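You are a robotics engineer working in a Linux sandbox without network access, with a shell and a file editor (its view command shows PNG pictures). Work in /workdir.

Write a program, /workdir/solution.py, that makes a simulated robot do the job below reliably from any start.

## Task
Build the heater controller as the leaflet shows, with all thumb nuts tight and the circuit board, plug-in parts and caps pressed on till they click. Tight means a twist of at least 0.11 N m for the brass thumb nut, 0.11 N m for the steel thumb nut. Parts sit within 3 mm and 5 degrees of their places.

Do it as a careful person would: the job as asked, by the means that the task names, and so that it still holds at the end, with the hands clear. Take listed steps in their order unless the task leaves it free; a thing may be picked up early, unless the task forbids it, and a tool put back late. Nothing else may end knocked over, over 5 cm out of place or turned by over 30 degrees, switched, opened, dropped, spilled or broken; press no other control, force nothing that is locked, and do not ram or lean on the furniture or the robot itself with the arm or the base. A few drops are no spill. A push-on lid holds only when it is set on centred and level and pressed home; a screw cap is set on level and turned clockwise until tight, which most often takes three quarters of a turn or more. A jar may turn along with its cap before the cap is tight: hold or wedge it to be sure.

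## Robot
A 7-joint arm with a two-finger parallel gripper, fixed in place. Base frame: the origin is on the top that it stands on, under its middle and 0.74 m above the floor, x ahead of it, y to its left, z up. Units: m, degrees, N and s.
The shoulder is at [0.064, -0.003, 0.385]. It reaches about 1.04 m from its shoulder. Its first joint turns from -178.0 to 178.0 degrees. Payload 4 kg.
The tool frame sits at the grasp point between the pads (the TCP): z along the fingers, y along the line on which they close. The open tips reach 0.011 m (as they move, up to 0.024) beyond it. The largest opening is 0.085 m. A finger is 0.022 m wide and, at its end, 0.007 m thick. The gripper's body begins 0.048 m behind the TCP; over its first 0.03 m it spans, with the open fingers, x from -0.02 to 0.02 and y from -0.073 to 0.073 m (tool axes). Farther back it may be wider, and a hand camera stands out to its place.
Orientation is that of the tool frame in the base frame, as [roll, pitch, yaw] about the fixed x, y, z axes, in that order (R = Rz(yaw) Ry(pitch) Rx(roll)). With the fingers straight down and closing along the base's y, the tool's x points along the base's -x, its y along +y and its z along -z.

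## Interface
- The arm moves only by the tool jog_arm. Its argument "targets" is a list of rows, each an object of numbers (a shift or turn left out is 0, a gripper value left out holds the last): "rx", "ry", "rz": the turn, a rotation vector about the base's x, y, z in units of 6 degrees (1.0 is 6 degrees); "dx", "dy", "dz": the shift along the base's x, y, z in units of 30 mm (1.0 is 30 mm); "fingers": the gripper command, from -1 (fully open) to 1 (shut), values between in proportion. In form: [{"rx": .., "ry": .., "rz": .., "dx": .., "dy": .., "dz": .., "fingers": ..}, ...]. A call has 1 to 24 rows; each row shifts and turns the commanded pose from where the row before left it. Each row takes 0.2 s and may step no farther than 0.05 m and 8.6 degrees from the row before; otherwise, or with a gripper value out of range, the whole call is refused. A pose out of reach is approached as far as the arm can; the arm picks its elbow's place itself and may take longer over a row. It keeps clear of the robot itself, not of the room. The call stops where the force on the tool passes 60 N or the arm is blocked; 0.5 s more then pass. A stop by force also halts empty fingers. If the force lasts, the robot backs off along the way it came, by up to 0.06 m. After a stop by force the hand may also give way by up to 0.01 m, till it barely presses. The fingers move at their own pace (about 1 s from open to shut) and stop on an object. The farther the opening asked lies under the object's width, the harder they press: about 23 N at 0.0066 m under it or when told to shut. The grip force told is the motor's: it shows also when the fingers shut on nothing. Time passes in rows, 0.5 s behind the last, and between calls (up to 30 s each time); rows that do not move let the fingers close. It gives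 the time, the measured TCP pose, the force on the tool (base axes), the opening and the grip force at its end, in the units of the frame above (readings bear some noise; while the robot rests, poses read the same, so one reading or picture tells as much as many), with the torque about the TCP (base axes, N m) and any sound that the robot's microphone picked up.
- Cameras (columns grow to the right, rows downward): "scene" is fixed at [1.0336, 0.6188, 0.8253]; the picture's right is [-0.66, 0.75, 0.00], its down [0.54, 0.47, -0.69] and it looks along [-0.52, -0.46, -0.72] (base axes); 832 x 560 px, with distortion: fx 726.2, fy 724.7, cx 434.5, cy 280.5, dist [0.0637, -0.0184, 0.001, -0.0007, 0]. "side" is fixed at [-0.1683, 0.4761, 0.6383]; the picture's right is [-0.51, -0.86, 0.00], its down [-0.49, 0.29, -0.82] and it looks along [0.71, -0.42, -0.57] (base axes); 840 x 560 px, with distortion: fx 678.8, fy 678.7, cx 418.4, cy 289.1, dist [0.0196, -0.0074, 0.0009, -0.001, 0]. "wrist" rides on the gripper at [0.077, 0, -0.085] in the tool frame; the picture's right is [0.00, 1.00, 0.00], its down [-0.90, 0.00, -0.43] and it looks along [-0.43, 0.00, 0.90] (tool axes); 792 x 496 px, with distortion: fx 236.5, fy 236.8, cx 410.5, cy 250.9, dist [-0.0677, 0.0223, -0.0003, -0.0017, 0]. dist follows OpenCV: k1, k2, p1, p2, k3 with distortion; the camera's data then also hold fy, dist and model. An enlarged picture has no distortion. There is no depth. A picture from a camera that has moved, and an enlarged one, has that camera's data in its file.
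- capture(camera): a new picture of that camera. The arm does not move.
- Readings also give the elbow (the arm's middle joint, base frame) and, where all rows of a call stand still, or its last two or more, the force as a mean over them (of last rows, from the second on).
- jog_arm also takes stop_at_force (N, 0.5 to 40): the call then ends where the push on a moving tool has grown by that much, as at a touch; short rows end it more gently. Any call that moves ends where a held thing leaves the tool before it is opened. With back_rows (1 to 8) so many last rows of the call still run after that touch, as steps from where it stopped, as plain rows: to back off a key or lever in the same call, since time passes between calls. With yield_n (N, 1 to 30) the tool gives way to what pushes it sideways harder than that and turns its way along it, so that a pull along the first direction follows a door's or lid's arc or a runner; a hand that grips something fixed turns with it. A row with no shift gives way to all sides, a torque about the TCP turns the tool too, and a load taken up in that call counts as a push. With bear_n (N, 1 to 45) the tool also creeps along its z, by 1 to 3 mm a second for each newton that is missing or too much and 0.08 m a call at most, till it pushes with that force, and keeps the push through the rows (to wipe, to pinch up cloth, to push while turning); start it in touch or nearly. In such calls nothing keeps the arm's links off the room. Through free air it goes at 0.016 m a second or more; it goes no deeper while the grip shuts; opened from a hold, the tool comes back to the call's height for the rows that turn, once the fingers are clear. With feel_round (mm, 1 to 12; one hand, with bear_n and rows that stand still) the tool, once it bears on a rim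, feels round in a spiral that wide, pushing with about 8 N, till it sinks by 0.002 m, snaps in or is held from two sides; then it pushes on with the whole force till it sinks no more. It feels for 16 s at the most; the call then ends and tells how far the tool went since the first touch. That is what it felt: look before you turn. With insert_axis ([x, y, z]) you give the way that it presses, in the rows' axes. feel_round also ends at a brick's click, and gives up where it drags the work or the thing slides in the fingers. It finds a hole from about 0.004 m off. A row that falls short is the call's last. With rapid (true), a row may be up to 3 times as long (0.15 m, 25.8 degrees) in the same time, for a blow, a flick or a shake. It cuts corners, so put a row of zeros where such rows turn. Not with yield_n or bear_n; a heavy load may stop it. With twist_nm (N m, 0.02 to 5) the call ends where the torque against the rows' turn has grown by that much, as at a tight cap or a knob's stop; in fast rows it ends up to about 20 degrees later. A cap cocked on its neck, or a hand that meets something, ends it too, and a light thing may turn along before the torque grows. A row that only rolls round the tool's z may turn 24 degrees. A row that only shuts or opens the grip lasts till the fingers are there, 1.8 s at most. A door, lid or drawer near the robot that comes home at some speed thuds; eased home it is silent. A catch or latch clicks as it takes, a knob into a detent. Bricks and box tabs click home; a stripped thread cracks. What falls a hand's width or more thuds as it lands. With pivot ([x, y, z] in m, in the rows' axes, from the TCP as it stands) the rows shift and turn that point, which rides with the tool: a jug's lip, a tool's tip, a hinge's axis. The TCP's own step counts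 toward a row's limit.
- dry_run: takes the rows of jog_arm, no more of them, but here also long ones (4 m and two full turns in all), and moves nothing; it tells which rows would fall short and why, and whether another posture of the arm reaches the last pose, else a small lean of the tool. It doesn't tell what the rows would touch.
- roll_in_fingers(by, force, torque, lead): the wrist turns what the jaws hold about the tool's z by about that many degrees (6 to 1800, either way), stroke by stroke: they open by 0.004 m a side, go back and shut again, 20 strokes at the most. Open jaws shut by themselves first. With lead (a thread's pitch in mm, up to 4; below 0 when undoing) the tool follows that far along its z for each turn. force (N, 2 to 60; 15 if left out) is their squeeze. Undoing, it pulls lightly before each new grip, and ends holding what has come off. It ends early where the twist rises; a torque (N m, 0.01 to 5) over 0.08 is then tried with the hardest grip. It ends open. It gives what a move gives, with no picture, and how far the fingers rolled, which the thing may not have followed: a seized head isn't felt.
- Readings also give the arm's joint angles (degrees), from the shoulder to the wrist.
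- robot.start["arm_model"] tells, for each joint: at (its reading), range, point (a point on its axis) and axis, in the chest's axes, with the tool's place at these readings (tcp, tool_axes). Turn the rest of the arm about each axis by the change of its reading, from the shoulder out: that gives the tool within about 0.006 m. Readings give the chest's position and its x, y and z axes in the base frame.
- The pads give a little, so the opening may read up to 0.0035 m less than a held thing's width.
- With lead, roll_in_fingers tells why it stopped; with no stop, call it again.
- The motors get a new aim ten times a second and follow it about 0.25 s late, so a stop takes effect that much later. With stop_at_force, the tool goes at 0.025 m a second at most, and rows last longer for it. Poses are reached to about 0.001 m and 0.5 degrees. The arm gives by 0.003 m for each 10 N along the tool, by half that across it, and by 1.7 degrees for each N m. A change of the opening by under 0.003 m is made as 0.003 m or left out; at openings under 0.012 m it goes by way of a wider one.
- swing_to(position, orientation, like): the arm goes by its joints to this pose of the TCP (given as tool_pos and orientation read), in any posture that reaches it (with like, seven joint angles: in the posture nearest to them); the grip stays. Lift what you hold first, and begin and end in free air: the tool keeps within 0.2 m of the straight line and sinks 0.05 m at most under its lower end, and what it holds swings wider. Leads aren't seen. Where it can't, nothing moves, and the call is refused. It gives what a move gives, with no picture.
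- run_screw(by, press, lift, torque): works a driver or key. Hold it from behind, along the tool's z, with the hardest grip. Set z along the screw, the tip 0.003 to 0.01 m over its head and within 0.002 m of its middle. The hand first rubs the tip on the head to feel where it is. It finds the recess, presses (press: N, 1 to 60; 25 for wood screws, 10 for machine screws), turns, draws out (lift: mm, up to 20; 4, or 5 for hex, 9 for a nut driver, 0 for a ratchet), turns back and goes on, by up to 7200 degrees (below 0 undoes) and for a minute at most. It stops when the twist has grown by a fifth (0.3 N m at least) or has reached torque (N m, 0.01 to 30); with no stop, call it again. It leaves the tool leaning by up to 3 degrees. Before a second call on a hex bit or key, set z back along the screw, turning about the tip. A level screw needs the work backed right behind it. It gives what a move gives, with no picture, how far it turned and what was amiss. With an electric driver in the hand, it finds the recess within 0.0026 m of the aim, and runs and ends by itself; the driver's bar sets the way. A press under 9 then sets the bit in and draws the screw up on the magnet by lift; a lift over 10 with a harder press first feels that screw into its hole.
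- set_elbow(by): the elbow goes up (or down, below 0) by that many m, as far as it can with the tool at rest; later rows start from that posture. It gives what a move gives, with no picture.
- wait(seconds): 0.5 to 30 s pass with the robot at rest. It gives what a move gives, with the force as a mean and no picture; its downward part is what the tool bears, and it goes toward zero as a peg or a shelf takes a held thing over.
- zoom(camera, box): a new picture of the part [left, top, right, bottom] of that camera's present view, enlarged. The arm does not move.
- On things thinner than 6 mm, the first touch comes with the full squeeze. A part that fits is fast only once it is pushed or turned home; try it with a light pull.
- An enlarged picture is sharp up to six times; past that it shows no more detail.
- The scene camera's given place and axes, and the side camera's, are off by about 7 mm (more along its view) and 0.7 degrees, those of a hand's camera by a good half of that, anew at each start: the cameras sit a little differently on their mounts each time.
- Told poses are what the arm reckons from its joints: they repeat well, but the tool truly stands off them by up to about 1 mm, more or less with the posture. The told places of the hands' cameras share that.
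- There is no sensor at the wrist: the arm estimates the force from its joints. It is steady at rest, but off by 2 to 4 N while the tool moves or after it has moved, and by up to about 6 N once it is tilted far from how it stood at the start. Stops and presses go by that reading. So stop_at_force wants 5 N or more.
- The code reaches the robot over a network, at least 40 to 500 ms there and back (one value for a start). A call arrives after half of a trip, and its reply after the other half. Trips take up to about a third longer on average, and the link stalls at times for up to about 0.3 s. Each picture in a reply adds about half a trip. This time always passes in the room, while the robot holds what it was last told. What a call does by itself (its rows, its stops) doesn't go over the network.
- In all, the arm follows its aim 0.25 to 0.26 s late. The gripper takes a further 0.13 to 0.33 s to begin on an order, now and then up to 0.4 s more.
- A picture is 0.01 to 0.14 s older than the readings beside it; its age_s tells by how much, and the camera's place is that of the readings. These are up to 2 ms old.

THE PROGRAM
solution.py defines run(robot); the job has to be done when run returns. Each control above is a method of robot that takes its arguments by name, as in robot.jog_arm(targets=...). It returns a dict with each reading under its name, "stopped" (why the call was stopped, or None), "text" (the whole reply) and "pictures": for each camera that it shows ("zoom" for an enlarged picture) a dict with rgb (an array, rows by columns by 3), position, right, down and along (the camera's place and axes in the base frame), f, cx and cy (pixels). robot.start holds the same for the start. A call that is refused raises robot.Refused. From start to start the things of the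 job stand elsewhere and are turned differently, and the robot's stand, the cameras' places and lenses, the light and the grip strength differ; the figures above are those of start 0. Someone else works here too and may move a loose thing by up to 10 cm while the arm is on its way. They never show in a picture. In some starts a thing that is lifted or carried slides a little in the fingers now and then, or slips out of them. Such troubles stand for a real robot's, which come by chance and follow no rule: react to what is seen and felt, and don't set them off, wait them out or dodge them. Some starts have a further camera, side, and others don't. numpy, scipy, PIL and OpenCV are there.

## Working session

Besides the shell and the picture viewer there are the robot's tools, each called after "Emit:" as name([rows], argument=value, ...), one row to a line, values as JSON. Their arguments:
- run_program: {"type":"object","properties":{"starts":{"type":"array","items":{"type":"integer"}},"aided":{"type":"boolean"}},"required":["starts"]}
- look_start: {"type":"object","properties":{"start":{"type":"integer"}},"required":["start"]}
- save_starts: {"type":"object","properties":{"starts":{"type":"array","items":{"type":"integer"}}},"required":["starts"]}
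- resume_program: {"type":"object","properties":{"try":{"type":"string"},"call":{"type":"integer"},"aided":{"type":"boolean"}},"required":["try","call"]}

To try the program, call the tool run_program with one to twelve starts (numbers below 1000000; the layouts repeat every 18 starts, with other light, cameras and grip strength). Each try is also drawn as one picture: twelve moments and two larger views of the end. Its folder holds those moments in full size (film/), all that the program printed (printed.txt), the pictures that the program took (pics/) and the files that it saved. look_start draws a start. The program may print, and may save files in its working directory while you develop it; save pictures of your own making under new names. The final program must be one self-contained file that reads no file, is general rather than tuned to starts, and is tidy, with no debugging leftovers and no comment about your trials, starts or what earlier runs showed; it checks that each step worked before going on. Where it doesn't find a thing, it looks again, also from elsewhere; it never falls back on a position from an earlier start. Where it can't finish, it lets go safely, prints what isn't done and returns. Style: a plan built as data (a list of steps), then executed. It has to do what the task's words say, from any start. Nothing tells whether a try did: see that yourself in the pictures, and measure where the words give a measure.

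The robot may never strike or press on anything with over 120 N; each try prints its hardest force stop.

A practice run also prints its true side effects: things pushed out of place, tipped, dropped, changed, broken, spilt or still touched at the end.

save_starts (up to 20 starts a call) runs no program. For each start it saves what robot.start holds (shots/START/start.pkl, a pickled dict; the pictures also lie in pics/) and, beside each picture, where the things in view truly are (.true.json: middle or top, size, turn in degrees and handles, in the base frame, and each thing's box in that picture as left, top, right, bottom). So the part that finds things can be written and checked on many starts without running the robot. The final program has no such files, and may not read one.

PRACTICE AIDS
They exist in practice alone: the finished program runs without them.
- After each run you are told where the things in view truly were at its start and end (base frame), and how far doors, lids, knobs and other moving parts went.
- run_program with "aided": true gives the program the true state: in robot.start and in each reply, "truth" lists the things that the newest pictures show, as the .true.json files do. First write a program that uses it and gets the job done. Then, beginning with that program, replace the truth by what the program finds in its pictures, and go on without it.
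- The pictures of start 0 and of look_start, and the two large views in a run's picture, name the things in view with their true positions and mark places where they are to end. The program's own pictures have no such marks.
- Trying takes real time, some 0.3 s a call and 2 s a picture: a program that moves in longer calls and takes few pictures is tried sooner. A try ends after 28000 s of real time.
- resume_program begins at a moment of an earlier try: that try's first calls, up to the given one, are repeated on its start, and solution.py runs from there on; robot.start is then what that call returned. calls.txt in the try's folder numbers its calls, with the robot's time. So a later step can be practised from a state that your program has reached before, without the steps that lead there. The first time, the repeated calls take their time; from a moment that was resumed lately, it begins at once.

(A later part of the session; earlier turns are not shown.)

View /tmp/o.png

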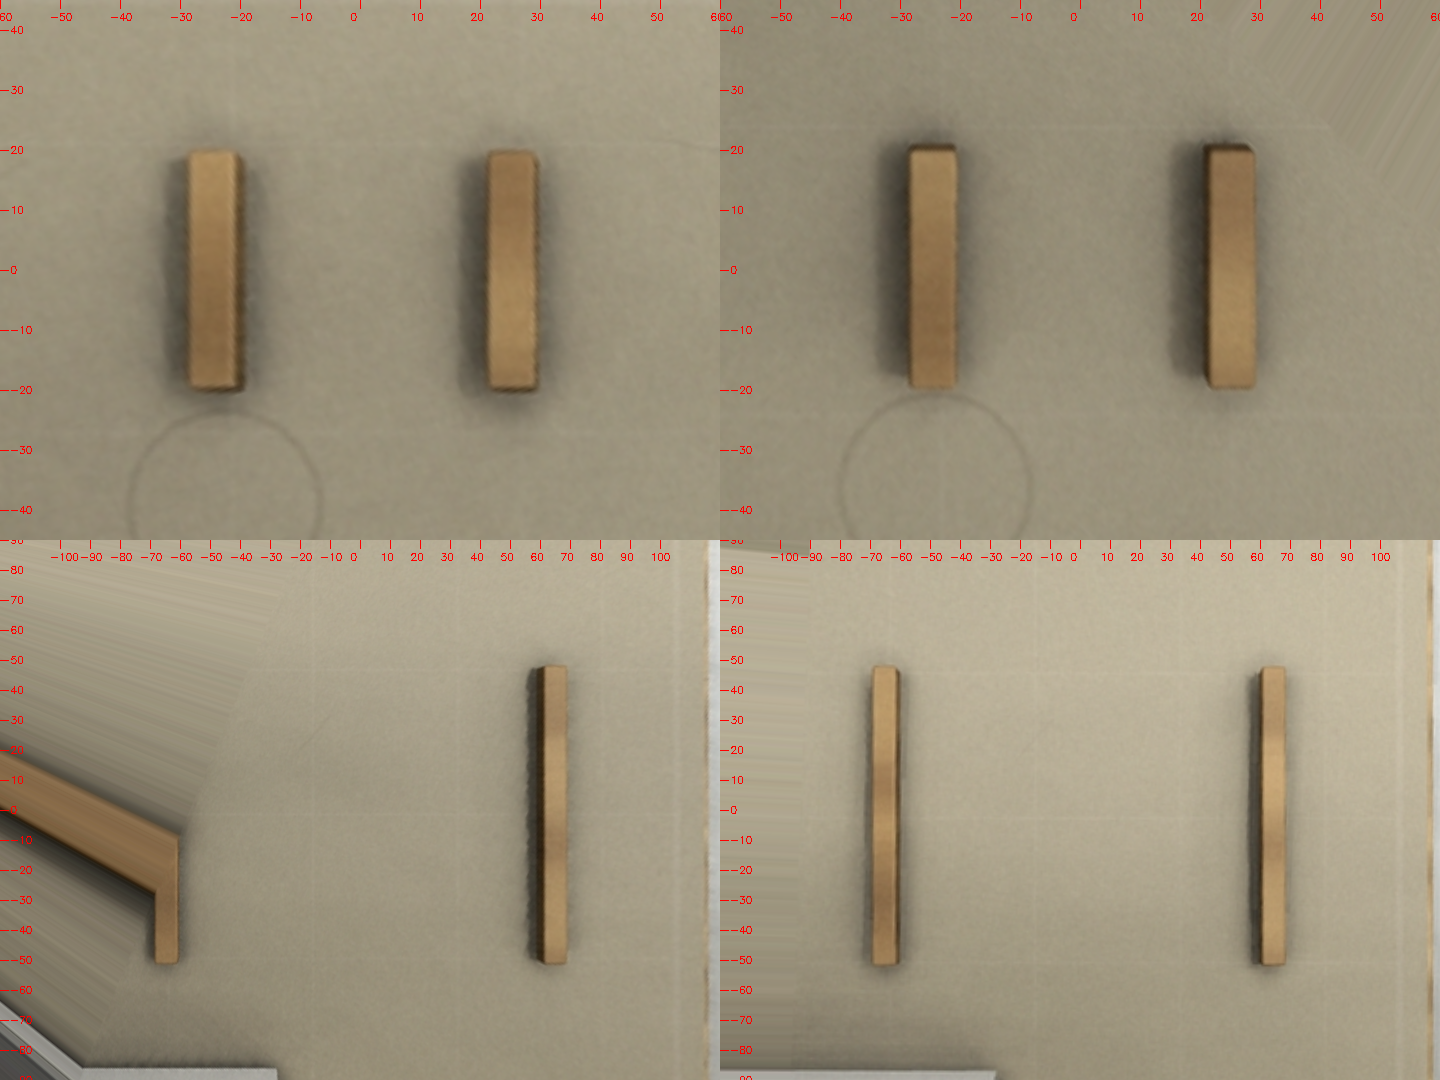

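```bash
cd /workdir; wc -l src/*; cat src/10_geometry.py src/20_models.py
```

```text
   210 src/10_geometry.py
   295 src/20_models.py
   300 src/30_vision.py
   207 src/35_finder.py
   208 src/40_arm.py
   401 src/50_bench.py
   249 src/60_grasps.py
   318 src/70_skills.py
    59 src/80_plan.py
  2247 total
"""Builds the heater controller that the leaflet shows.

Things are found by fitting their known edges to pictures of the hand camera. Grasps are chosen by a
small planner that checks reach and clearance. Lengths are in metres unless they are marked with MM.
"""
import itertools
from contextlib import suppress
from dataclasses import dataclass, replace
from functools import cache, cached_property

import cv2
import numpy as np
from scipy.optimize import least_squares
from scipy.spatial.transform import Rotation

MM = 1e-3
UP = np.array([0.0, 0.0, 1.0])
IDENTITY = np.eye(4)


# ------------------------------------------------------------------------------------------ frames

def frame(position=(0, 0, 0), rotation=None):
    pose = IDENTITY.copy()
    pose[:3, 3] = position
    if rotation is not None:
        pose[:3, :3] = rotation
    return pose


def shift(x=0.0, y=0.0, z=0.0):
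    return frame((x, y, z))


def turn(axis, degrees):
    """A turn about the frame's x, y or z."""
    i, j = {"x": (1, 2), "y": (2, 0), "z": (0, 1)}[axis]
    c, s = np.cos(np.radians(degrees)), np.sin(np.radians(degrees))
    pose = IDENTITY.copy()
    pose[i, i], pose[i, j], pose[j, i], pose[j, j] = c, -s, s, c
    return pose


def inverse(pose):
    return frame(-pose[:3, :3].T @ pose[:3, 3], pose[:3, :3].T)


def apply(pose, points):
    return np.asarray(points) @ pose[:3, :3].T + pose[:3, 3]


def unit(vectors):
    return vectors / np.maximum(np.linalg.norm(vectors, axis=-1, keepdims=True), 1e-12)


def lattice(*axes):
    return np.array(list(itertools.product(*axes)), float)


def nudged(pose, step):
    """The pose shifted by step[:3] and turned about its own origin by step[3:], in the outer axes."""
    return frame(pose[:3, 3] + step[:3], cv2.Rodrigues(np.array(step[3:], float))[0] @ pose[:3, :3])


def difference(pose, other):
    """The step that nudges other to pose."""
    spin = Rotation.from_matrix(pose[:3, :3] @ other[:3, :3].T).as_rotvec()
    return np.r_[pose[:3, 3] - other[:3, 3], spin]


def apart(pose, other):
    """Distance and angle (degrees) between two poses."""
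    step = difference(pose, other)
    return np.linalg.norm(step[:3]), np.degrees(np.linalg.norm(step[3:]))


def heading(pose):
    return np.degrees(np.arctan2(pose[1, 0], pose[0, 0]))


def lean(pose):
    return np.degrees(np.arccos(np.clip(pose[2, 2], -1, 1)))


def wrapped(degrees):
    return (degrees + 180.0) % 360.0 - 180.0


def hand_down(yaw, tilt=0.0):
    """Fingers down with the camera on the side of yaw; a positive tilt raises the camera's side."""
    return turn("z", yaw) @ turn("y", -tilt) @ turn("x", 180)


# ------------------------------------------------------------------------------------------ shapes

class Shape:
    """Edges (for seeing) and solids (for hiding and clearance) of a rigid thing, drawn in millimetres."""

    def __init__(self, pitch):
        self.pitch = pitch
        self.edges = np.zeros((0, 13))    # point, direction, the two faces' normals, rounding
        self.solids = np.zeros((0, 7))    # centre, half sizes, 1 for an upright cylinder

    def _add(self, points, direction, normal, other, rounding=0.0):
        columns = [np.broadcast_to(c, points.shape) for c in (points * MM, direction, normal, other)]
        self.edges = np.vstack([self.edges, np.hstack(columns + [np.full((len(points), 1), rounding * MM)])])

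    def line(self, a, b, normal, other=None, rounding=0.0):
        a, b = np.array(a, float), np.array(b, float)
        count = max(2, round(np.linalg.norm(b - a) / self.pitch))
        along = (np.arange(count)[:, None] + 1.0) / (count + 1)
        self._add(a + along * (b - a), unit(b - a), normal, normal if other is None else other, rounding)
        return self

    def ring(self, x, y, z, diameter, facing=1, rim=False):
        count = max(12, round(np.pi * diameter / self.pitch))
        angle = np.arange(count) * 2 * np.pi / count
        out = np.column_stack([np.cos(angle), np.sin(angle), 0 * angle])
        self._add(out * diameter / 2 + (x, y, z), np.cross(UP, out), facing * UP, out if rim else facing * UP)
        return self

    def patch(self, x, y, z, length, width):
        corners = [(x + i * length / 2, y + j * width / 2, z) for i, j in ((-1, -1), (1, -1), (1, 1), (-1, 1))]
        for a, b in zip(corners, corners[1:] + corners[:1]):
            self.line(a, b, UP)
        return self

    def solid(self, x, y, low, high, length, width, cylinder=False):
        row = np.array([x, y, (low + high) / 2, length / 2, width / 2, (high - low) / 2]) * MM
        self.solids = np.vstack([self.solids, np.r_[row, cylinder]])
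        return self

    def box(self, x, y, low, high, length, width, rounding=0.0, foot=True):
        centre = np.array([x, y, (low + high) / 2])
        half = np.array([length, width, high - low]) / 2 - rounding
        for axis, i, j in itertools.product(range(3), (-1, 1), (-1, 1)):
            along, normal, other = np.roll(np.eye(3), -axis, axis=0) * [[1], [i], [j]]
            if foot or min(normal[2], other[2]) >= 0:
                middle = centre + half * (normal + other)
                self.line(middle - half * along, middle + half * along, normal, other, rounding)
        return self.solid(x, y, low, high, length, width)

    def cylinder(self, x, y, low, high, diameter, chamfer=0.0, foot=False):
        self.ring(x, y, high, diameter - 2 * chamfer, rim=True)
        if foot:
            self.ring(x, y, low, diameter - 2 * chamfer, facing=-1, rim=True)
        for i, j in itertools.product((-1, 1), (-1, 1)):
            self.line((x, y, low + chamfer), (x, y, high - chamfer), (i, 0, 0), (0, j, 0), diameter / 2)
        return self.solid(x, y, low, high, diameter, diameter, cylinder=True)

    def joined(self, other):
        both = Shape(self.pitch)
        both.edges, both.solids = np.vstack([self.edges, other.edges]), np.vstack([self.solids, other.solids])
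        return both

    def outline(self, eye):
        """Edge points, their directions and whether they face an eye at this place."""
        point, direction, normal, other = np.split(self.edges[:, :12], 4, axis=1)
        rounding = self.edges[:, 12]
        sight = unit(eye - point)
        a, b = np.sum(normal * sight, 1), np.sum(other * sight, 1)
        bulge = unit(normal * np.abs(b)[:, None] + other * np.abs(a)[:, None])
        facing = np.where(rounding > 0, a * b < 0, np.maximum(a, b) > 0.08)
        return point + rounding[:, None] * bulge, direction, facing

    def hides(self, points, eye, grown):
        """Whether the solids, grown by that much, stand between each point and the eye."""
        half = np.maximum(self.solids[:, 3:6] + grown, 1e-5).T[:, :, None]
        origin = points.T[:, None] - self.solids.T[:3, :, None]
        ray = (eye - points).T[:, None] + 1e-12
        middle, reach = -origin / ray, half / np.abs(ray)
        near, far = np.maximum((middle - reach).max(0), 0), np.minimum((middle + reach).min(0), 1)
        closest = -np.sum(origin[:2] * ray[:2], 0) / np.sum(ray[:2] ** 2, 0)
        x, y = origin[:2] + np.minimum(np.maximum(closest, near), far) * ray[:2]
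        return ((near < far) & ((self.solids[:, 6:] == 0) | (x * x + y * y < half[0] ** 2))).any(0)

    def distance(self, points):
        """Each point's distance from the nearest solid; below zero inside."""
        gap = np.abs(points[:, None] - self.solids[:, :3]) - self.solids[:, 3:6]
        round_ = self.solids[:, 6] > 0
        radial = np.linalg.norm(points[:, None, :2] - self.solids[round_, :2], axis=2)
        gap[:, round_, 0], gap[:, round_, 1] = radial - self.solids[round_, 3], -1.0
        return (np.linalg.norm(np.maximum(gap, 0), axis=2) + np.minimum(gap.max(2), 0)).min(1)

    def lowest(self, up):
        """How far the solids reach along this direction, at the least."""
        flat = np.where(self.solids[:, 6] > 0, self.solids[:, 3] * np.hypot(*up[:2]), self.solids[:, 3:5] @ np.abs(up[:2]))
        return np.min(self.solids[:, :3] @ up - flat - self.solids[:, 5] * abs(up[2]))

    @cached_property
    def corners(self):
        signs = np.array(list(itertools.product((-1, 1), repeat=3)))
        return (self.solids[:, None, :3] + signs * self.solids[:, None, 3:6]).reshape(-1, 3)

    @cached_property
    def core(self):
        """Points well inside the first solid."""
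        return self.solids[0, :3] + lattice(*[np.linspace(-0.6, 0.6, 5)] * 3) * self.solids[0, 3:6]

    @cached_property
    def middle(self):
        return (self.corners.min(0) + self.corners.max(0)) / 2

    @cached_property
    def half(self):
        return self.corners.max(0) - self.middle

    @cached_property
    def radius(self):
        return float(np.linalg.norm(self.half))


# ----------------------------------------------------------------------------------------- the kit
# A part's frame has its origin under its middle and z up, as the part sits in the finished controller.
# The chassis' frame lies on its plate: x towards the relay's end, y towards the front.

POST_TOP, STUD_TOP, LID_STUD_TOP, SHAFT_TOP, STANDOFF_TOP, PEG_TOP = 50.4, 41.4, 61.3, 63.7, 8.3, 16.3
STUDS = [(50, 24), (50, -24)]
LID_STUDS = [(89, 59), (-89, -59)]
SHAFTS = {"green": (-12, 34), "orange": (-56, 34)}
BOARD_MIDDLE = (-30, -20)
BOARD_HOLES = [(-37, -22), (-37, 22), (37, 22)]
SOCKETS = {"red": 31.5, "blue": 10.5, "yellow": -10.5, "purple": -31.5}
PANEL_HEIGHT, PANEL_THICKNESS, LONG_PANEL, SHORT_PANEL = 49.5, 2.85, 166.8, 106.5
MAT_TOP, MAT_THICKNESS = -6.3, 11.4
MAT_LOW, MAT_HIGH = (-359, -312), (360, 200)
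TABLE_HIGH = (428, 225)


def chassis_shape():
    shape = Shape(3.0).patch(0, 0, 0, 189, 128.6).solid(0, 0, MAT_TOP, 0, 190, 130)
    profile = [(0, 0), (15.83, 0), (15.83, 2.97), (10.9, 2.97), (10.9, 6.81), (15.83, 6.81), (15.83, 15.83),
               (6.81, 15.83), (6.81, 10.9), (2.97, 10.9), (2.97, 15.83), (0, 15.83)]
    for i, j in itertools.product((-1, 1), (-1, 1)):
        top = [np.array([i * (94.93 - u), j * (64.93 - v), POST_TOP]) for u, v in profile]
        walls = [unit(np.cross(b - a, UP)) * i * j for a, b in zip(top, top[1:] + top[:1])]
        for k, corner in enumerate(top):
            shape.line(corner, top[(k + 1) % len(top)], UP, walls[k])
            if k not in (3, 4, 8, 9):
                shape.line(corner - POST_TOP * UP, corner, walls[k], walls[k - 1])
        shape.solid(i * 87, j * 57, 0, POST_TOP, 15.9, 15.9)
        shape.cylinder(BOARD_MIDDLE[0] + 37 * i, BOARD_MIDDLE[1] + 22 * j, 0, STANDOFF_TOP, 9)
    for x, y in BOARD_HOLES:
        shape.solid(BOARD_MIDDLE[0] + x, BOARD_MIDDLE[1] + y, STANDOFF_TOP, PEG_TOP, 4, 4, cylinder=True)
    for x, y in SHAFTS.values():
        shape.box(x, y, 0, 26.7, 17.87, 17.87, rounding=1.05, foot=False)
    shape.pitch = 1.5
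    for x, y in STUDS:
        shape.cylinder(x, y, 0, STUD_TOP, 4.46, chamfer=0.86)
    for x, y in SHAFTS.values():
        shape.cylinder(x, y, 26.7, SHAFT_TOP, 5.94, chamfer=1.0)
    shape.pitch = 0.8
    for x, y in LID_STUDS:
        shape.cylinder(x, y, POST_TOP, LID_STUD_TOP, 4.46, chamfer=0.86)
    return shape


def heat_sink_shape():
    shape = Shape(2.0).box(0, 0, 0, 12, 47.7, 79.7, foot=False)
    for k in (-1, 1):
        shape.ring(0, 24 * k, 12, 6.3).line((-20, 39.85 * k, 8), (20, 39.85 * k, 8), (0, k, 0))
        shape.line((23.85 * k, -39.85, 0), (23.85 * k, 39.85, 0), (k, 0, 0))
    return shape


def relay_shape():
    shape = Shape(2.0).box(0, 0, 0, 20.2, 42.8, 59.8).patch(0, 0, 20.2, 35.9, 25.9)
    for k in (-1, 1):
        shape.ring(0, 24 * k, 20.2, 6.0).ring(15 * k, 22, 20.4, 6.9).ring(15 * k, -22, 20.4, 6.9)
    return shape


def board_shape():
    shape = Shape(2.0).box(0, 0, 0, 1.6, 83.9, 55.8, foot=False)
    for x, y in BOARD_HOLES:
        shape.ring(x, y, 1.6, 5.0)
    for x in SOCKETS.values():
        shape.box(x, 0, 1.6, 10.95, 15.75, 17.75, foot=False).patch(x, 0, 10.95, 8.6, 10.6)
    return shape


def plug_shape():
    return Shape(1.2).box(0, 0, 7, 23.9, 13.9, 17.9, rounding=0.8).box(0, 0, 0, 9, 7.9, 9.9, rounding=0.8)


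def nut_shape():
    shape = Shape(1.2).cylinder(0, 0, 2.6, 12, 18.0, foot=True).ring(0, 0, 12, 5.6).ring(0, 0, 0, 5.6, facing=-1)
    return shape.cylinder(0, 0, 0, 3.6, 10.0, foot=True)


def cap_shape(diameter):
    shape = Shape(1.2).cylinder(0, 0, 0, 13.6, diameter, foot=True).ring(0, 0, 0, 6.8, facing=-1)
    shape.ring(0, 0, 8, diameter, facing=0, rim=True).ring(0, 0, 14.9, diameter - 2.4)
    return shape.solid(0, 0, 13.6, 14.9, diameter - 2.4, diameter - 2.4, cylinder=True)


def panel_shape(length):
    """A held panel shows edge-on, so its four corners are drawn densely."""
    shape = Shape(3.0).box(0, 0, 0, PANEL_HEIGHT, length, PANEL_THICKNESS)
    shape.pitch = 0.3
    for i, k in itertools.product((-1, 1), (-1, 1)):
        x, z = i * length / 2, PANEL_HEIGHT * (1 + k) / 2
        shape.line((x, -1, z), (x, 1, z), (i, 0, 0), (0, 0, k))
    return shape


def border_shape(panel):
    """A panel drawn as a plain rectangle, with as many points on its ends as on its long sides."""
    shape, (x, _, z) = Shape(3.0).solid(0, 0, 0, PANEL_HEIGHT, 0, 0), panel.corners.max(0) / MM
    for a, b in (((-x, 0), (x, 0)), ((-x, z), (x, z)), ((-x, 0), (-x, z)), ((x, 0), (x, z))):
        shape.pitch = np.linalg.norm(np.subtract(a, b)) / 14
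        shape.line((a[0], 0, a[1]), (b[0], 0, b[1]), (0, 1, 0), (0, -1, 0))
    return shape


def socket_mark():
    """The round socket on the silver panel's outer face, and its place there."""
    shape = Shape(1.2).ring(0, 0, 0, 15.6).ring(0, 0, 0, 20.5).solid(0, 0, -1, 0, 15, 15, cylinder=True)
    return shape, frame(np.array([-50, 6.4, PANEL_HEIGHT / 2]) * MM) @ turn("x", -90)


def inlet_mark():
    """The mains inlet on the black panel's outer face, and its place there."""
    shape = Shape(1.5).patch(0, 0, 0, 20, 12.6).patch(0, 0, 0, 27.5, 20).solid(0, 0, -1, 0, 20, 12)
    return shape, frame(np.array([45, -5.4, PANEL_HEIGHT / 2]) * MM) @ turn("x", 90)


def lid_shape():
    shape = Shape(3.0).box(0, 0, 0, 2.5, 194.1, 133.9, foot=False)
    for x, y in LID_STUDS:
        shape.ring(x, y, 2.5, 6.35)
    for x, y in SHAFTS.values():
        shape.ring(x, y, 2.5, 8.3)
    return shape.box(7, -8, 2.5, 17.2, 54, 29.2, rounding=1.9, foot=False).patch(7, -8, 17.2, 46, 21.9)


def bench_shape():
    """The mat and the table, in the chassis' frame."""
    low, high, table = np.array(MAT_LOW), np.array(MAT_HIGH), MAT_TOP - MAT_THICKNESS
    shape = Shape(3.0).solid(*(low + high) / 2, table, MAT_TOP, *(high - low))
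    return shape.solid(*(np.array(TABLE_HIGH) - 750), table - 30, table, 1500, 1500)


def leaflet_shape():
    return Shape(3.0).solid(0, -4, -5, 308, 430, 12)


def holders_shape():
    shape = Shape(3.0)
    for k in range(4):
        shape.solid(11.5 + 46.7 * k, 145, MAT_TOP, MAT_TOP + 9, 17, 20)
    return shape


def feet_shape(panel):
    """The wooden feet in which a panel stands."""
    shape = Shape(2.0)
    for i, j in itertools.product((-1, 1), (-1, 1)):
        shape.box(i * (panel.solids[0, 3] / MM - 7.7), j * 5.6, 0, 14, 14, 7, rounding=0.8, foot=False)
    return shape


@dataclass(eq=False)
class Pinch:
    """Two opposite faces to hold a part by. Its frame lies midway between them, with y across."""
    pose: np.ndarray
    width: float
    patch: np.ndarray               # points where the pads may bear
    most_tilt: int = 180            # how far the fingers may slant against its z


def pinches(centre, width, length, height, yaws, roll=0):
    """Pinches across the faces of this size round the centre, all in mm."""
    x, z = (np.linspace(-size / 2, size / 2, int(size / 1.3) + 1) for size in (length, height))
    patch = lattice(x, [0], z) * MM
    return [Pinch(shift(*np.array(centre) * MM) @ turn("z", yaw) @ turn("x", roll), width * MM, patch) for yaw in yaws]


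def round_pinches(diameter, low, high):
    return (pinches((0, 0, (low + high) / 2), diameter, 6, high - low, range(0, 360, 15))
            + pinches((0, 0, high / 2), high, 8, 8, [0], 90) + pinches((0, 0, high / 2), high, 8, 8, [0], -90))


def panel_pinches(length):
    """Across a panel's faces at each of its four edges, and across its two long edges, squarely or askew."""
    middle, found = shift(z=PANEL_HEIGHT / 2 * MM), []
    for angle, pinch in itertools.product((0, 90, 180, 270), pinches((0, 0, -10), PANEL_THICKNESS, 22, 20, ALONG)):
        edge = middle @ turn("y", angle) @ shift(z=(length if angle % 180 else PANEL_HEIGHT) / 2 * MM)
        found.append(replace(pinch, pose=edge @ pinch.pose, most_tilt=60))
    for x, roll, skew in itertools.product(np.linspace(-1, 1, 7) * (length / 2 - 12), (90, -90), range(-30, 31, 10)):
        c, s = np.cos(np.radians(skew)), np.sin(np.radians(abs(skew)))
        pinch, = pinches((0, 0, -s * PANEL_HEIGHT / 2), c * PANEL_HEIGHT + s * PANEL_THICKNESS, 22, PANEL_THICKNESS, [0])
        found.append(replace(pinch, pose=middle @ shift(x * MM) @ turn("x", roll + skew) @ pinch.pose,
                             most_tilt=10 if skew else 30))
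    return found


@dataclass(eq=False)
class Kind:
    """What a sort of part looks like, how it may lie and how it can be held."""
    shape: Shape
    colour: str
    patch: float                    # radius of the coloured patch that it shows from above, mm
    symmetry: int                   # how many like places it has in a turn about its z; 0 for a round part
    pinches: list
    rests: tuple = (("x", 0),)      # the turns that bring it from upright to each way that it may lie
    perch: float = 0.0              # how high its holder keeps it over the mat, mm
    tint: float = 0.3               # the least share of it that has its colour
    mark: tuple = None              # what tells which way round a panel is

    @property
    def is_panel(self):
        return self.patch == 0

    @property
    def is_small(self):
        return self.shape.radius < 0.03


MAT_COLOUR = np.array([0.75, 0.69, 0.57])
COLOURS = {    # least and greatest hue, saturation and value, in the light in which the mat has MAT_COLOUR
    "red": (-14, 11, 0.4, 1, 0.25, 3), "orange": (12, 29, 0.5, 1, 0.35, 3), "brass": (33, 66, 0.45, 1, 0.25, 3),
    "yellow": (38, 62, 0.45, 1, 0.4, 3), "gold": (35, 75, 0.05, 1, 0.7, 3), "green": (100, 152, 0.17, 1, 0.15, 3),
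    "teal": (100, 230, 0.06, 1, 0.1, 3), "blue": (205, 240, 0.25, 1, 0.2, 3), "purple": (252, 295, 0.22, 1, 0.2, 3),
    "steel": (-30, 330, 0, 0.17, 0.15, 3), "silver": (-30, 330, 0, 0.35, 0.38, 3),
    "black": (-30, 330, 0, 0.5, 0, 0.35), "glossy black": (-30, 330, 0, 0.17, 0, 0.6),
}
ALONG, ACROSS = (0, 180), (90, 270)
ANY_SIDE = (("x", 0), ("y", 90), ("x", 90), ("x", 180))
FLIPS = [shift(z=PANEL_HEIGHT / 2 * MM) @ turn("x", roll) @ turn("z", yaw) @ shift(z=-PANEL_HEIGHT / 2 * MM)
         for yaw in ALONG for roll in ALONG]
PLUG_PINCHES = (pinches((0, 0, 15.5), 17.9, 12, 15, ALONG) + pinches((0, 0, 15.5), 13.9, 16, 15, ACROSS)
                + pinches((0, 0, 12), 23.9, 7, 9, [0], 90) + pinches((0, 0, 12), 23.9, 7, 9, [0], -90))
KINDS = {
    "lid": Kind(lid_shape(), "glossy black", 60, 1, pinches((2, -8, 10), 29.2, 22, 14, ALONG), perch=8, tint=0),
    "circuit board": Kind(board_shape(), "green", 27, 1, pinches((0, 0, 6.3), 17.75, 22, 9, ALONG), perch=7.7,
                          tint=0),
    "vent panel": Kind(panel_shape(SHORT_PANEL), "teal", 0, 2, panel_pinches(SHORT_PANEL), tint=0.08),
    "silver panel": Kind(panel_shape(LONG_PANEL), "silver", 0, 1, panel_pinches(LONG_PANEL), mark=socket_mark()),
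    "black panel": Kind(panel_shape(LONG_PANEL), "black", 0, 1, panel_pinches(LONG_PANEL), mark=inlet_mark()),
    "heat sink": Kind(heat_sink_shape(), "gold", 23, 2,
                      pinches((0, 0, 6), 47.7, 56, 12, ACROSS) + pinches((0, 0, 6), 79.7, 30, 12, ALONG), tint=0),
    "relay": Kind(relay_shape(), "blue", 13, 2,
                  pinches((0, 0, 12), 42.8, 30, 16, ACROSS) + pinches((0, 0, 12), 59.8, 30, 16, ALONG), tint=0),
    "orange cap": Kind(cap_shape(28), "orange", 11, 0, round_pinches(28, 0, 14.9), ANY_SIDE),
    "green cap": Kind(cap_shape(18), "green", 8, 0, round_pinches(18, 0, 14.9), ANY_SIDE),
    **{f"{colour} plug": Kind(plug_shape(), colour, 8, 2, PLUG_PINCHES, ANY_SIDE) for colour in SOCKETS},
    "brass nut": Kind(nut_shape(), "brass", 8, 0, round_pinches(18, 2.6, 12), ANY_SIDE),
    "steel nut": Kind(nut_shape(), "steel", 8, 0, round_pinches(18, 2.6, 12), ANY_SIDE, tint=0.12),
}
LEAFLET_PLACE = shift(2 * MM, -122 * MM, -5 * MM) @ turn("x", 27.5)


# ---------------------------------------------------------------------------------------- the hand

OPEN = 0.085
MOUNT = shift(0.0768, 0, -0.0847) @ turn("y", -25.5) @ turn("z", 90)


def tip_reach(opening):
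    """How far the finger tips lie beyond the TCP; they swing forward on their links as they close."""
    return np.sqrt(0.0575 ** 2 - (opening / 2 - 0.0057) ** 2) - 0.0335


def hand_shape(opening):
    """What the hand camera sees of the hand."""
    shape, tip, gap = Shape(2.0), tip_reach(opening) / MM, opening / 2 / MM
    for k in (-1, 1):
        shape.pitch = 2.0
        for x, y in ((11, 6.66), (11, 1.57), (-10.7, 0)):
            shape.line((x, k * (gap + y), tip - 36), (x, k * (gap + y), tip - 8), (1, 0, 0))
        shape.pitch = 0.4
        shape.line((-4, k * gap, tip), (4, k * gap, tip), (1, 0, 0))
        shape.line((11, k * (gap + 1.9), tip - 37.15), (11, k * (gap + 6.3), tip - 37.15), (1, 0, 0))
        shape.solid(0, k * (gap + 3.33), tip - 37.2, tip, 21.7, 6.66)
        shape.solid(0, k * (gap + 11), tip - 50, tip - 6, 15, 10)
        for part in (0, 0.33, 0.66, 1):
            y, z = (1 - part) * (gap + 9) + part * 13, (1 - part) * (tip - 46) - part * 72
            shape.solid(0, k * y, z - 9, z + 9, 37, 16)
            shape.solid(0, k * (gap + 25 + part * (60 - gap - 25)), z - 12, z + 6, 28, 20)
    return shape.solid(0, 0, -150, -55, 40, 70).solid(0, 0, -150, -70, 75, 85)


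@cache
def hand_balls(opening):
    """The hand as balls (x, y, z, radius) in the tool's frame, for clearance."""
    tip, gap = tip_reach(opening) / MM, opening / 2 / MM
    finger = [lattice((-10, -5, 0, 5, 10), (gap + 1, gap + 6), tip - np.array([1, 6, 13, 21, 29, 36]), [1]),
              lattice((-4, 4), [gap + 10], tip - np.array([10, 18, 26, 34]), [5])]
    for part in (0, 0.33, 0.66, 1):
        y, z = (1 - part) * (gap + 9) + part * 13, (1 - part) * (tip - 45) - part * 75
        finger.append(lattice((-11, 0, 11), [y], [z], [9]))
        y, z = (1 - part) * (gap + 25) + part * (53 + 0.3 * gap), (1 - part) * (tip - 51) + part * (tip - 92)
        finger.append(lattice((-7, 7), [y], [z], [8]))
    finger = np.vstack(finger)
    body = [lattice([0], (-20, 0, 20), [-75], [22]), lattice([0], [0], (-105, -135, -170, -215, -260), [46]),
            lattice([-50], (-14, 14), (-88, -110), [16]), lattice([84], [0], [-97], [21]),
            lattice([58], [0], [-115], [16]), lattice([68], (-34, 0, 34), [-155], [20])]
    return np.vstack([finger, finger * (1, -1, 1, 1)] + body) * MM


def stand_shape():
    """The robot's own stand, mast and column, in the base frame."""
    shape = Shape(3.0).solid(20, 46, 66, 106, 206, 352).solid(0, 0, 0, 66, 196, 196, cylinder=True)
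    return shape.solid(-44, 174, 100, 1200, 80, 80, cylinder=True).solid(60, 0, 100, 330, 110, 110, cylinder=True)
```

```bash
cd /workdir; cat src/40_arm.py
```

```text
# ----------------------------------------------------------------------------------------- the arm

class Arm:
    """The arm's kinematics, from the model that the robot tells. Joint angles are in radians."""

    def __init__(self, start):
        model, chest = start["arm_model"], frame(start["chest position"], np.transpose(start["chest axes"]))
        self.rest, self.limits = np.radians(model["at"]), np.radians(model["range"])
        self.points, self.axes = apply(chest, model["point"]), unit(np.array(model["axis"]) @ chest[:3, :3].T)
        self.tool = chest @ frame(model["tcp"], Rotation.from_matrix(np.transpose(model["tool_axes"])).as_matrix())
        self.skews = np.cross(np.eye(3), self.axes[:, None])
        self.shoulder = np.r_[self.points[0, :2], self.points[1, 2]]
        self.links = np.linalg.norm(np.diff(np.vstack([self.points[1::2], self.tool[:3, 3]]), axis=0), axis=1)

    def forward(self, angles):
        """The tool's pose, and each joint's point and axis."""
        change = (angles - self.rest)[:, None, None]
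        turns = np.eye(3) + np.sin(change) * self.skews + (1 - np.cos(change)) * self.skews @ self.skews
        rotation, offset, points, axes = np.eye(3), np.zeros(3), np.zeros((7, 3)), np.zeros((7, 3))
        for k in range(7):
            points[k], axes[k] = rotation @ self.points[k] + offset, rotation @ self.axes[k]
            rotation = rotation @ turns[k]
            offset = points[k] - rotation @ self.points[k]
        return frame(offset, rotation) @ self.tool, points, axes

    def refine(self, pose, angles):
        """Joint angles near the given ones that reach the pose, or None."""
        for _ in range(12):
            tool, points, axes = self.forward(angles)
            miss = np.r_[pose[:3, 3] - tool[:3, 3], 0.3 * cv2.Rodrigues(pose[:3, :3] @ tool[:3, :3].T)[0].ravel()]
            if np.linalg.norm(miss) < 0.3 * MM:
                return angles
            jacobian = np.vstack([np.cross(axes, tool[:3, 3] - points).T, 0.3 * axes.T])
            angles = angles + jacobian.T @ np.linalg.solve(jacobian @ jacobian.T + 1e-5 * np.eye(6), miss)
        return None

    def solutions(self, pose, swivel):
        """The postures that reach the pose with the elbow swivelled that many degrees from straight up."""
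        upper, lower, hand = self.links
        to_wrist = pose[:3, 3] - hand * pose[:3, 2] - self.shoulder
        span = np.linalg.norm(to_wrist)
        bend = (span ** 2 - upper ** 2 - lower ** 2) / (2 * upper * lower)
        if abs(bend) > 1:
            return
        along = to_wrist / span
        up = Rotation.from_rotvec(along * np.radians(swivel)).apply(unit(UP - along[2] * along))
        share = (upper + lower * bend) / span
        to_elbow, across = share * along + np.sqrt(1 - share ** 2) * up, np.cross(up, along)
        upper_arm = np.column_stack([np.cross(across, to_elbow), across, to_elbow])
        forearm = upper_arm @ turn("y", np.degrees(np.arccos(bend)))[:3, :3]
        seed = np.r_[self.zyz(upper_arm) * (1, 1, -1), np.arccos(bend),
                     self.zyz(forearm.T @ pose[:3, :3] * (-1, -1, 1)) * (-1, 1, -1)]
        angles = self.refine(pose, seed)
        if angles is not None:
            flipped = angles * (1, 1, 1, 1, 1, -1, 1) + np.array([0, 0, 0, 0, 1, 0, 1]) * np.pi
            yield from (np.radians(wrapped(np.degrees(each))) for each in (angles, flipped))

    @staticmethod
    def zyz(rotation):
        return np.array([np.arctan2(rotation[1, 2], rotation[0, 2]), np.arccos(np.clip(rotation[2, 2], -1, 1)),
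                         np.arctan2(rotation[2, 1], -rotation[2, 0])])

    def strain(self, angles):
        """How awkward a posture is: near a joint's limit, stretched out or with a straight wrist."""
        room = np.degrees(np.minimum(angles - self.limits[:, 0], self.limits[:, 1] - angles))
        elbow, roll, wrist = np.degrees(np.abs(angles[3:6]))
        if room.min() < 3 or elbow < 16 or wrist < 6:
            return np.inf
        return np.sum(np.maximum(20 - room, 0)) + max(35 - elbow, 0) + 2 * max(20 - wrist, 0) + 0.1 * roll

    def posture(self, poses):
        """The easiest posture at the first pose from which the arm can go on through the others: (strain, angles)."""
        best = np.inf, None
        for swivel in (0, -20, 20, -40, 40):
            if best[0] < abs(swivel) / 2:
                break
            for first in self.solutions(poses[0], swivel):
                angles, worst = first, self.strain(first)
                for pose in poses[1:]:
                    angles = self.refine(pose, angles) if worst < np.inf else None
                    worst = np.inf if angles is None else max(worst, self.strain(angles))
                if worst + abs(swivel) / 2 < best[0]:
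                    best = worst + abs(swivel) / 2, first
        return best

    def forearm_balls(self, angles):
        points = self.forward(angles)[1]
        return np.column_stack([np.linspace(points[3], points[5], 6), np.full(6, 0.05)])


def moved(pose, balls):
    return np.column_stack([apply(pose, balls[:, :3]), balls[:, 3]])


def clearance(balls, bodies, enough=0.03):
    """The least gap between the balls and the bodies, counted up to enough."""
    centre = balls[:, :3].mean(0)
    extent = np.max(np.linalg.norm(balls[:, :3] - centre, axis=1) + balls[:, 3])
    for body in bodies:
        rotation, origin = body.pose[:3, :3], body.pose[:3, 3]
        if max(np.abs((centre - origin) @ rotation - body.shape.middle) - body.shape.half) > extent + enough:
            continue
        local = (balls[:, :3] - origin) @ rotation
        near = np.all(np.abs(local - body.shape.middle) < body.shape.half + balls[:, 3:] + enough, axis=1)
        if near.any():
            enough = min(enough, np.min(body.shape.distance(local[near]) - balls[near, 3]))
    return enough


class Trouble(Exception):
    """A step went wrong in a way that another attempt may mend."""


class NoWay(Trouble):
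    """The arm can't get there, or the robot has refused to."""


class Hand:
    """The robot's controls in metres and poses, with its latest readings.

    tool is where the hand is measured to be, aim is where it was last sent, and outlooks are the fixed cameras' poses.
    """

    def __init__(self, robot):
        self.robot, self.mount, self.lenses = robot, MOUNT, robot.start["pictures"]
        self.outlooks = {name: View(lens).camera for name, lens in self.lenses.items() if name != "wrist"}
        self.reply, self.tool, self.aim, self.heard = None, None, None, ""
        self._read(robot.start)

    def _read(self, reply, aim=None):
        rotation = Rotation.from_euler("xyz", reply["orientation"], degrees=True)
        self.reply, self.tool = reply, frame(reply["tool_pos"], rotation.as_matrix())
        followed = aim is not None and not reply["stopped"] and apart(aim, self.tool)[0] < 0.02
        self.aim = aim if followed else self.tool
        self.heard += f"{reply.get('heard') or ''} "

    @property
    def angles(self):
        return np.radians(self.reply["joint angles"])

    @property
    def width(self):
        return float(np.clip(self.reply["width"], 0, OPEN))

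    @property
    def clicked(self):
        return "snap" in self.heard or "click" in self.heard

    def do(self, control, aim=None, **arguments):
        """Calls a control and tells why it stopped, if it did."""
        try:
            self._read(getattr(self.robot, control)(**arguments), aim)
        except self.robot.Refused as refusal:
            raise NoWay(f"{control} was refused: {refusal}") from refusal
        return self.reply["stopped"]

    def move(self, goal, stride=0.025, **options):
        """Goes straight to the goal, in rows no longer than stride."""
        distance, angle = apart(goal, self.aim)
        count = min(int(max(distance / stride, angle / 6)) + 1, 24)
        step = difference(goal, self.aim) / count * np.repeat([1 / 0.03, np.degrees(1) / 6], 3)
        row = dict(zip(("dx", "dy", "dz", "rx", "ry", "rz"), step.tolist()))
        return self.do("jog_arm", goal, targets=[row] * count, **options)

    def rise(self, height, stride=0.025, **options):
        return self.move(shift(z=height) @ self.aim, stride, **options)

    def swing(self, goal, angles):
        orientation = Rotation.from_matrix(goal[:3, :3]).as_euler("xyz", degrees=True)
        return self.do("swing_to", goal, position=goal[:3, 3].tolist(), orientation=orientation.tolist(),
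                       like=np.degrees(angles).tolist())

    def grip(self, opening):
        self.do("jog_arm", self.aim, targets=[{"fingers": float(np.clip(1 - 2 * opening / OPEN, -1, 1))}])

    def feel(self, force, radius):
        """Bears down on a rim and feels round for the hole."""
        return self.do("jog_arm", targets=[{}] * 4, bear_n=force, feel_round=radius, insert_axis=[0, 0, -1])

    def zoom(self, name, camera, points, margin):
        """A picture of the named camera, enlarged to show these points with a margin round them."""
        lens, local = self.lenses[name], apply(inverse(camera), points)
        local[:, 2] = np.maximum(local[:, 2], 0.02)
        local[:, :2] = np.clip(local[:, :2], -2 * local[:, 2:], 2 * local[:, 2:])
        size = np.array(lens["rgb"].shape[1::-1])
        matrix = np.array([[lens["f"], 0, lens["cx"]], [0, lens["f"], lens["cy"]], [0, 0, 1]])
        pixels = cv2.projectPoints(local, np.zeros(3), np.zeros(3), matrix, lens.get("dist"))[0][:, 0]
        border = margin * lens["f"] / local[:, 2:]
        low, high = np.maximum((pixels - border).min(0), 0), np.minimum((pixels + border).max(0), size)
        half = size / 2 * np.clip(np.max((high - low) / size), 1 / 6, 0.9)
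        middle = np.clip((low + high) / 2, half, size - half)
        box = np.round(np.r_[middle - half, middle + half]).astype(int).tolist()
        return self.robot.zoom(camera=name, box=box)["pictures"]["zoom"]

    def look(self, points=None, margin=0.01):
        """A view of the hand camera: of these points, or all that it shows."""
        if points is None:
            return View(self.robot.capture(camera="wrist")["pictures"]["wrist"]).on_hand(self.mount, self.width)
        view = View(self.zoom("wrist", self.tool @ self.mount, points, margin)).on_hand(self.mount, self.width)
        self.tool = view.tool
        return view

    def watch(self, points, margin=0.01):
        """A view of these points from each fixed camera."""
        return [View(self.zoom(name, camera, points, margin)).placed(camera, self.tool, self.width)
                for name, camera in self.outlooks.items()]
```

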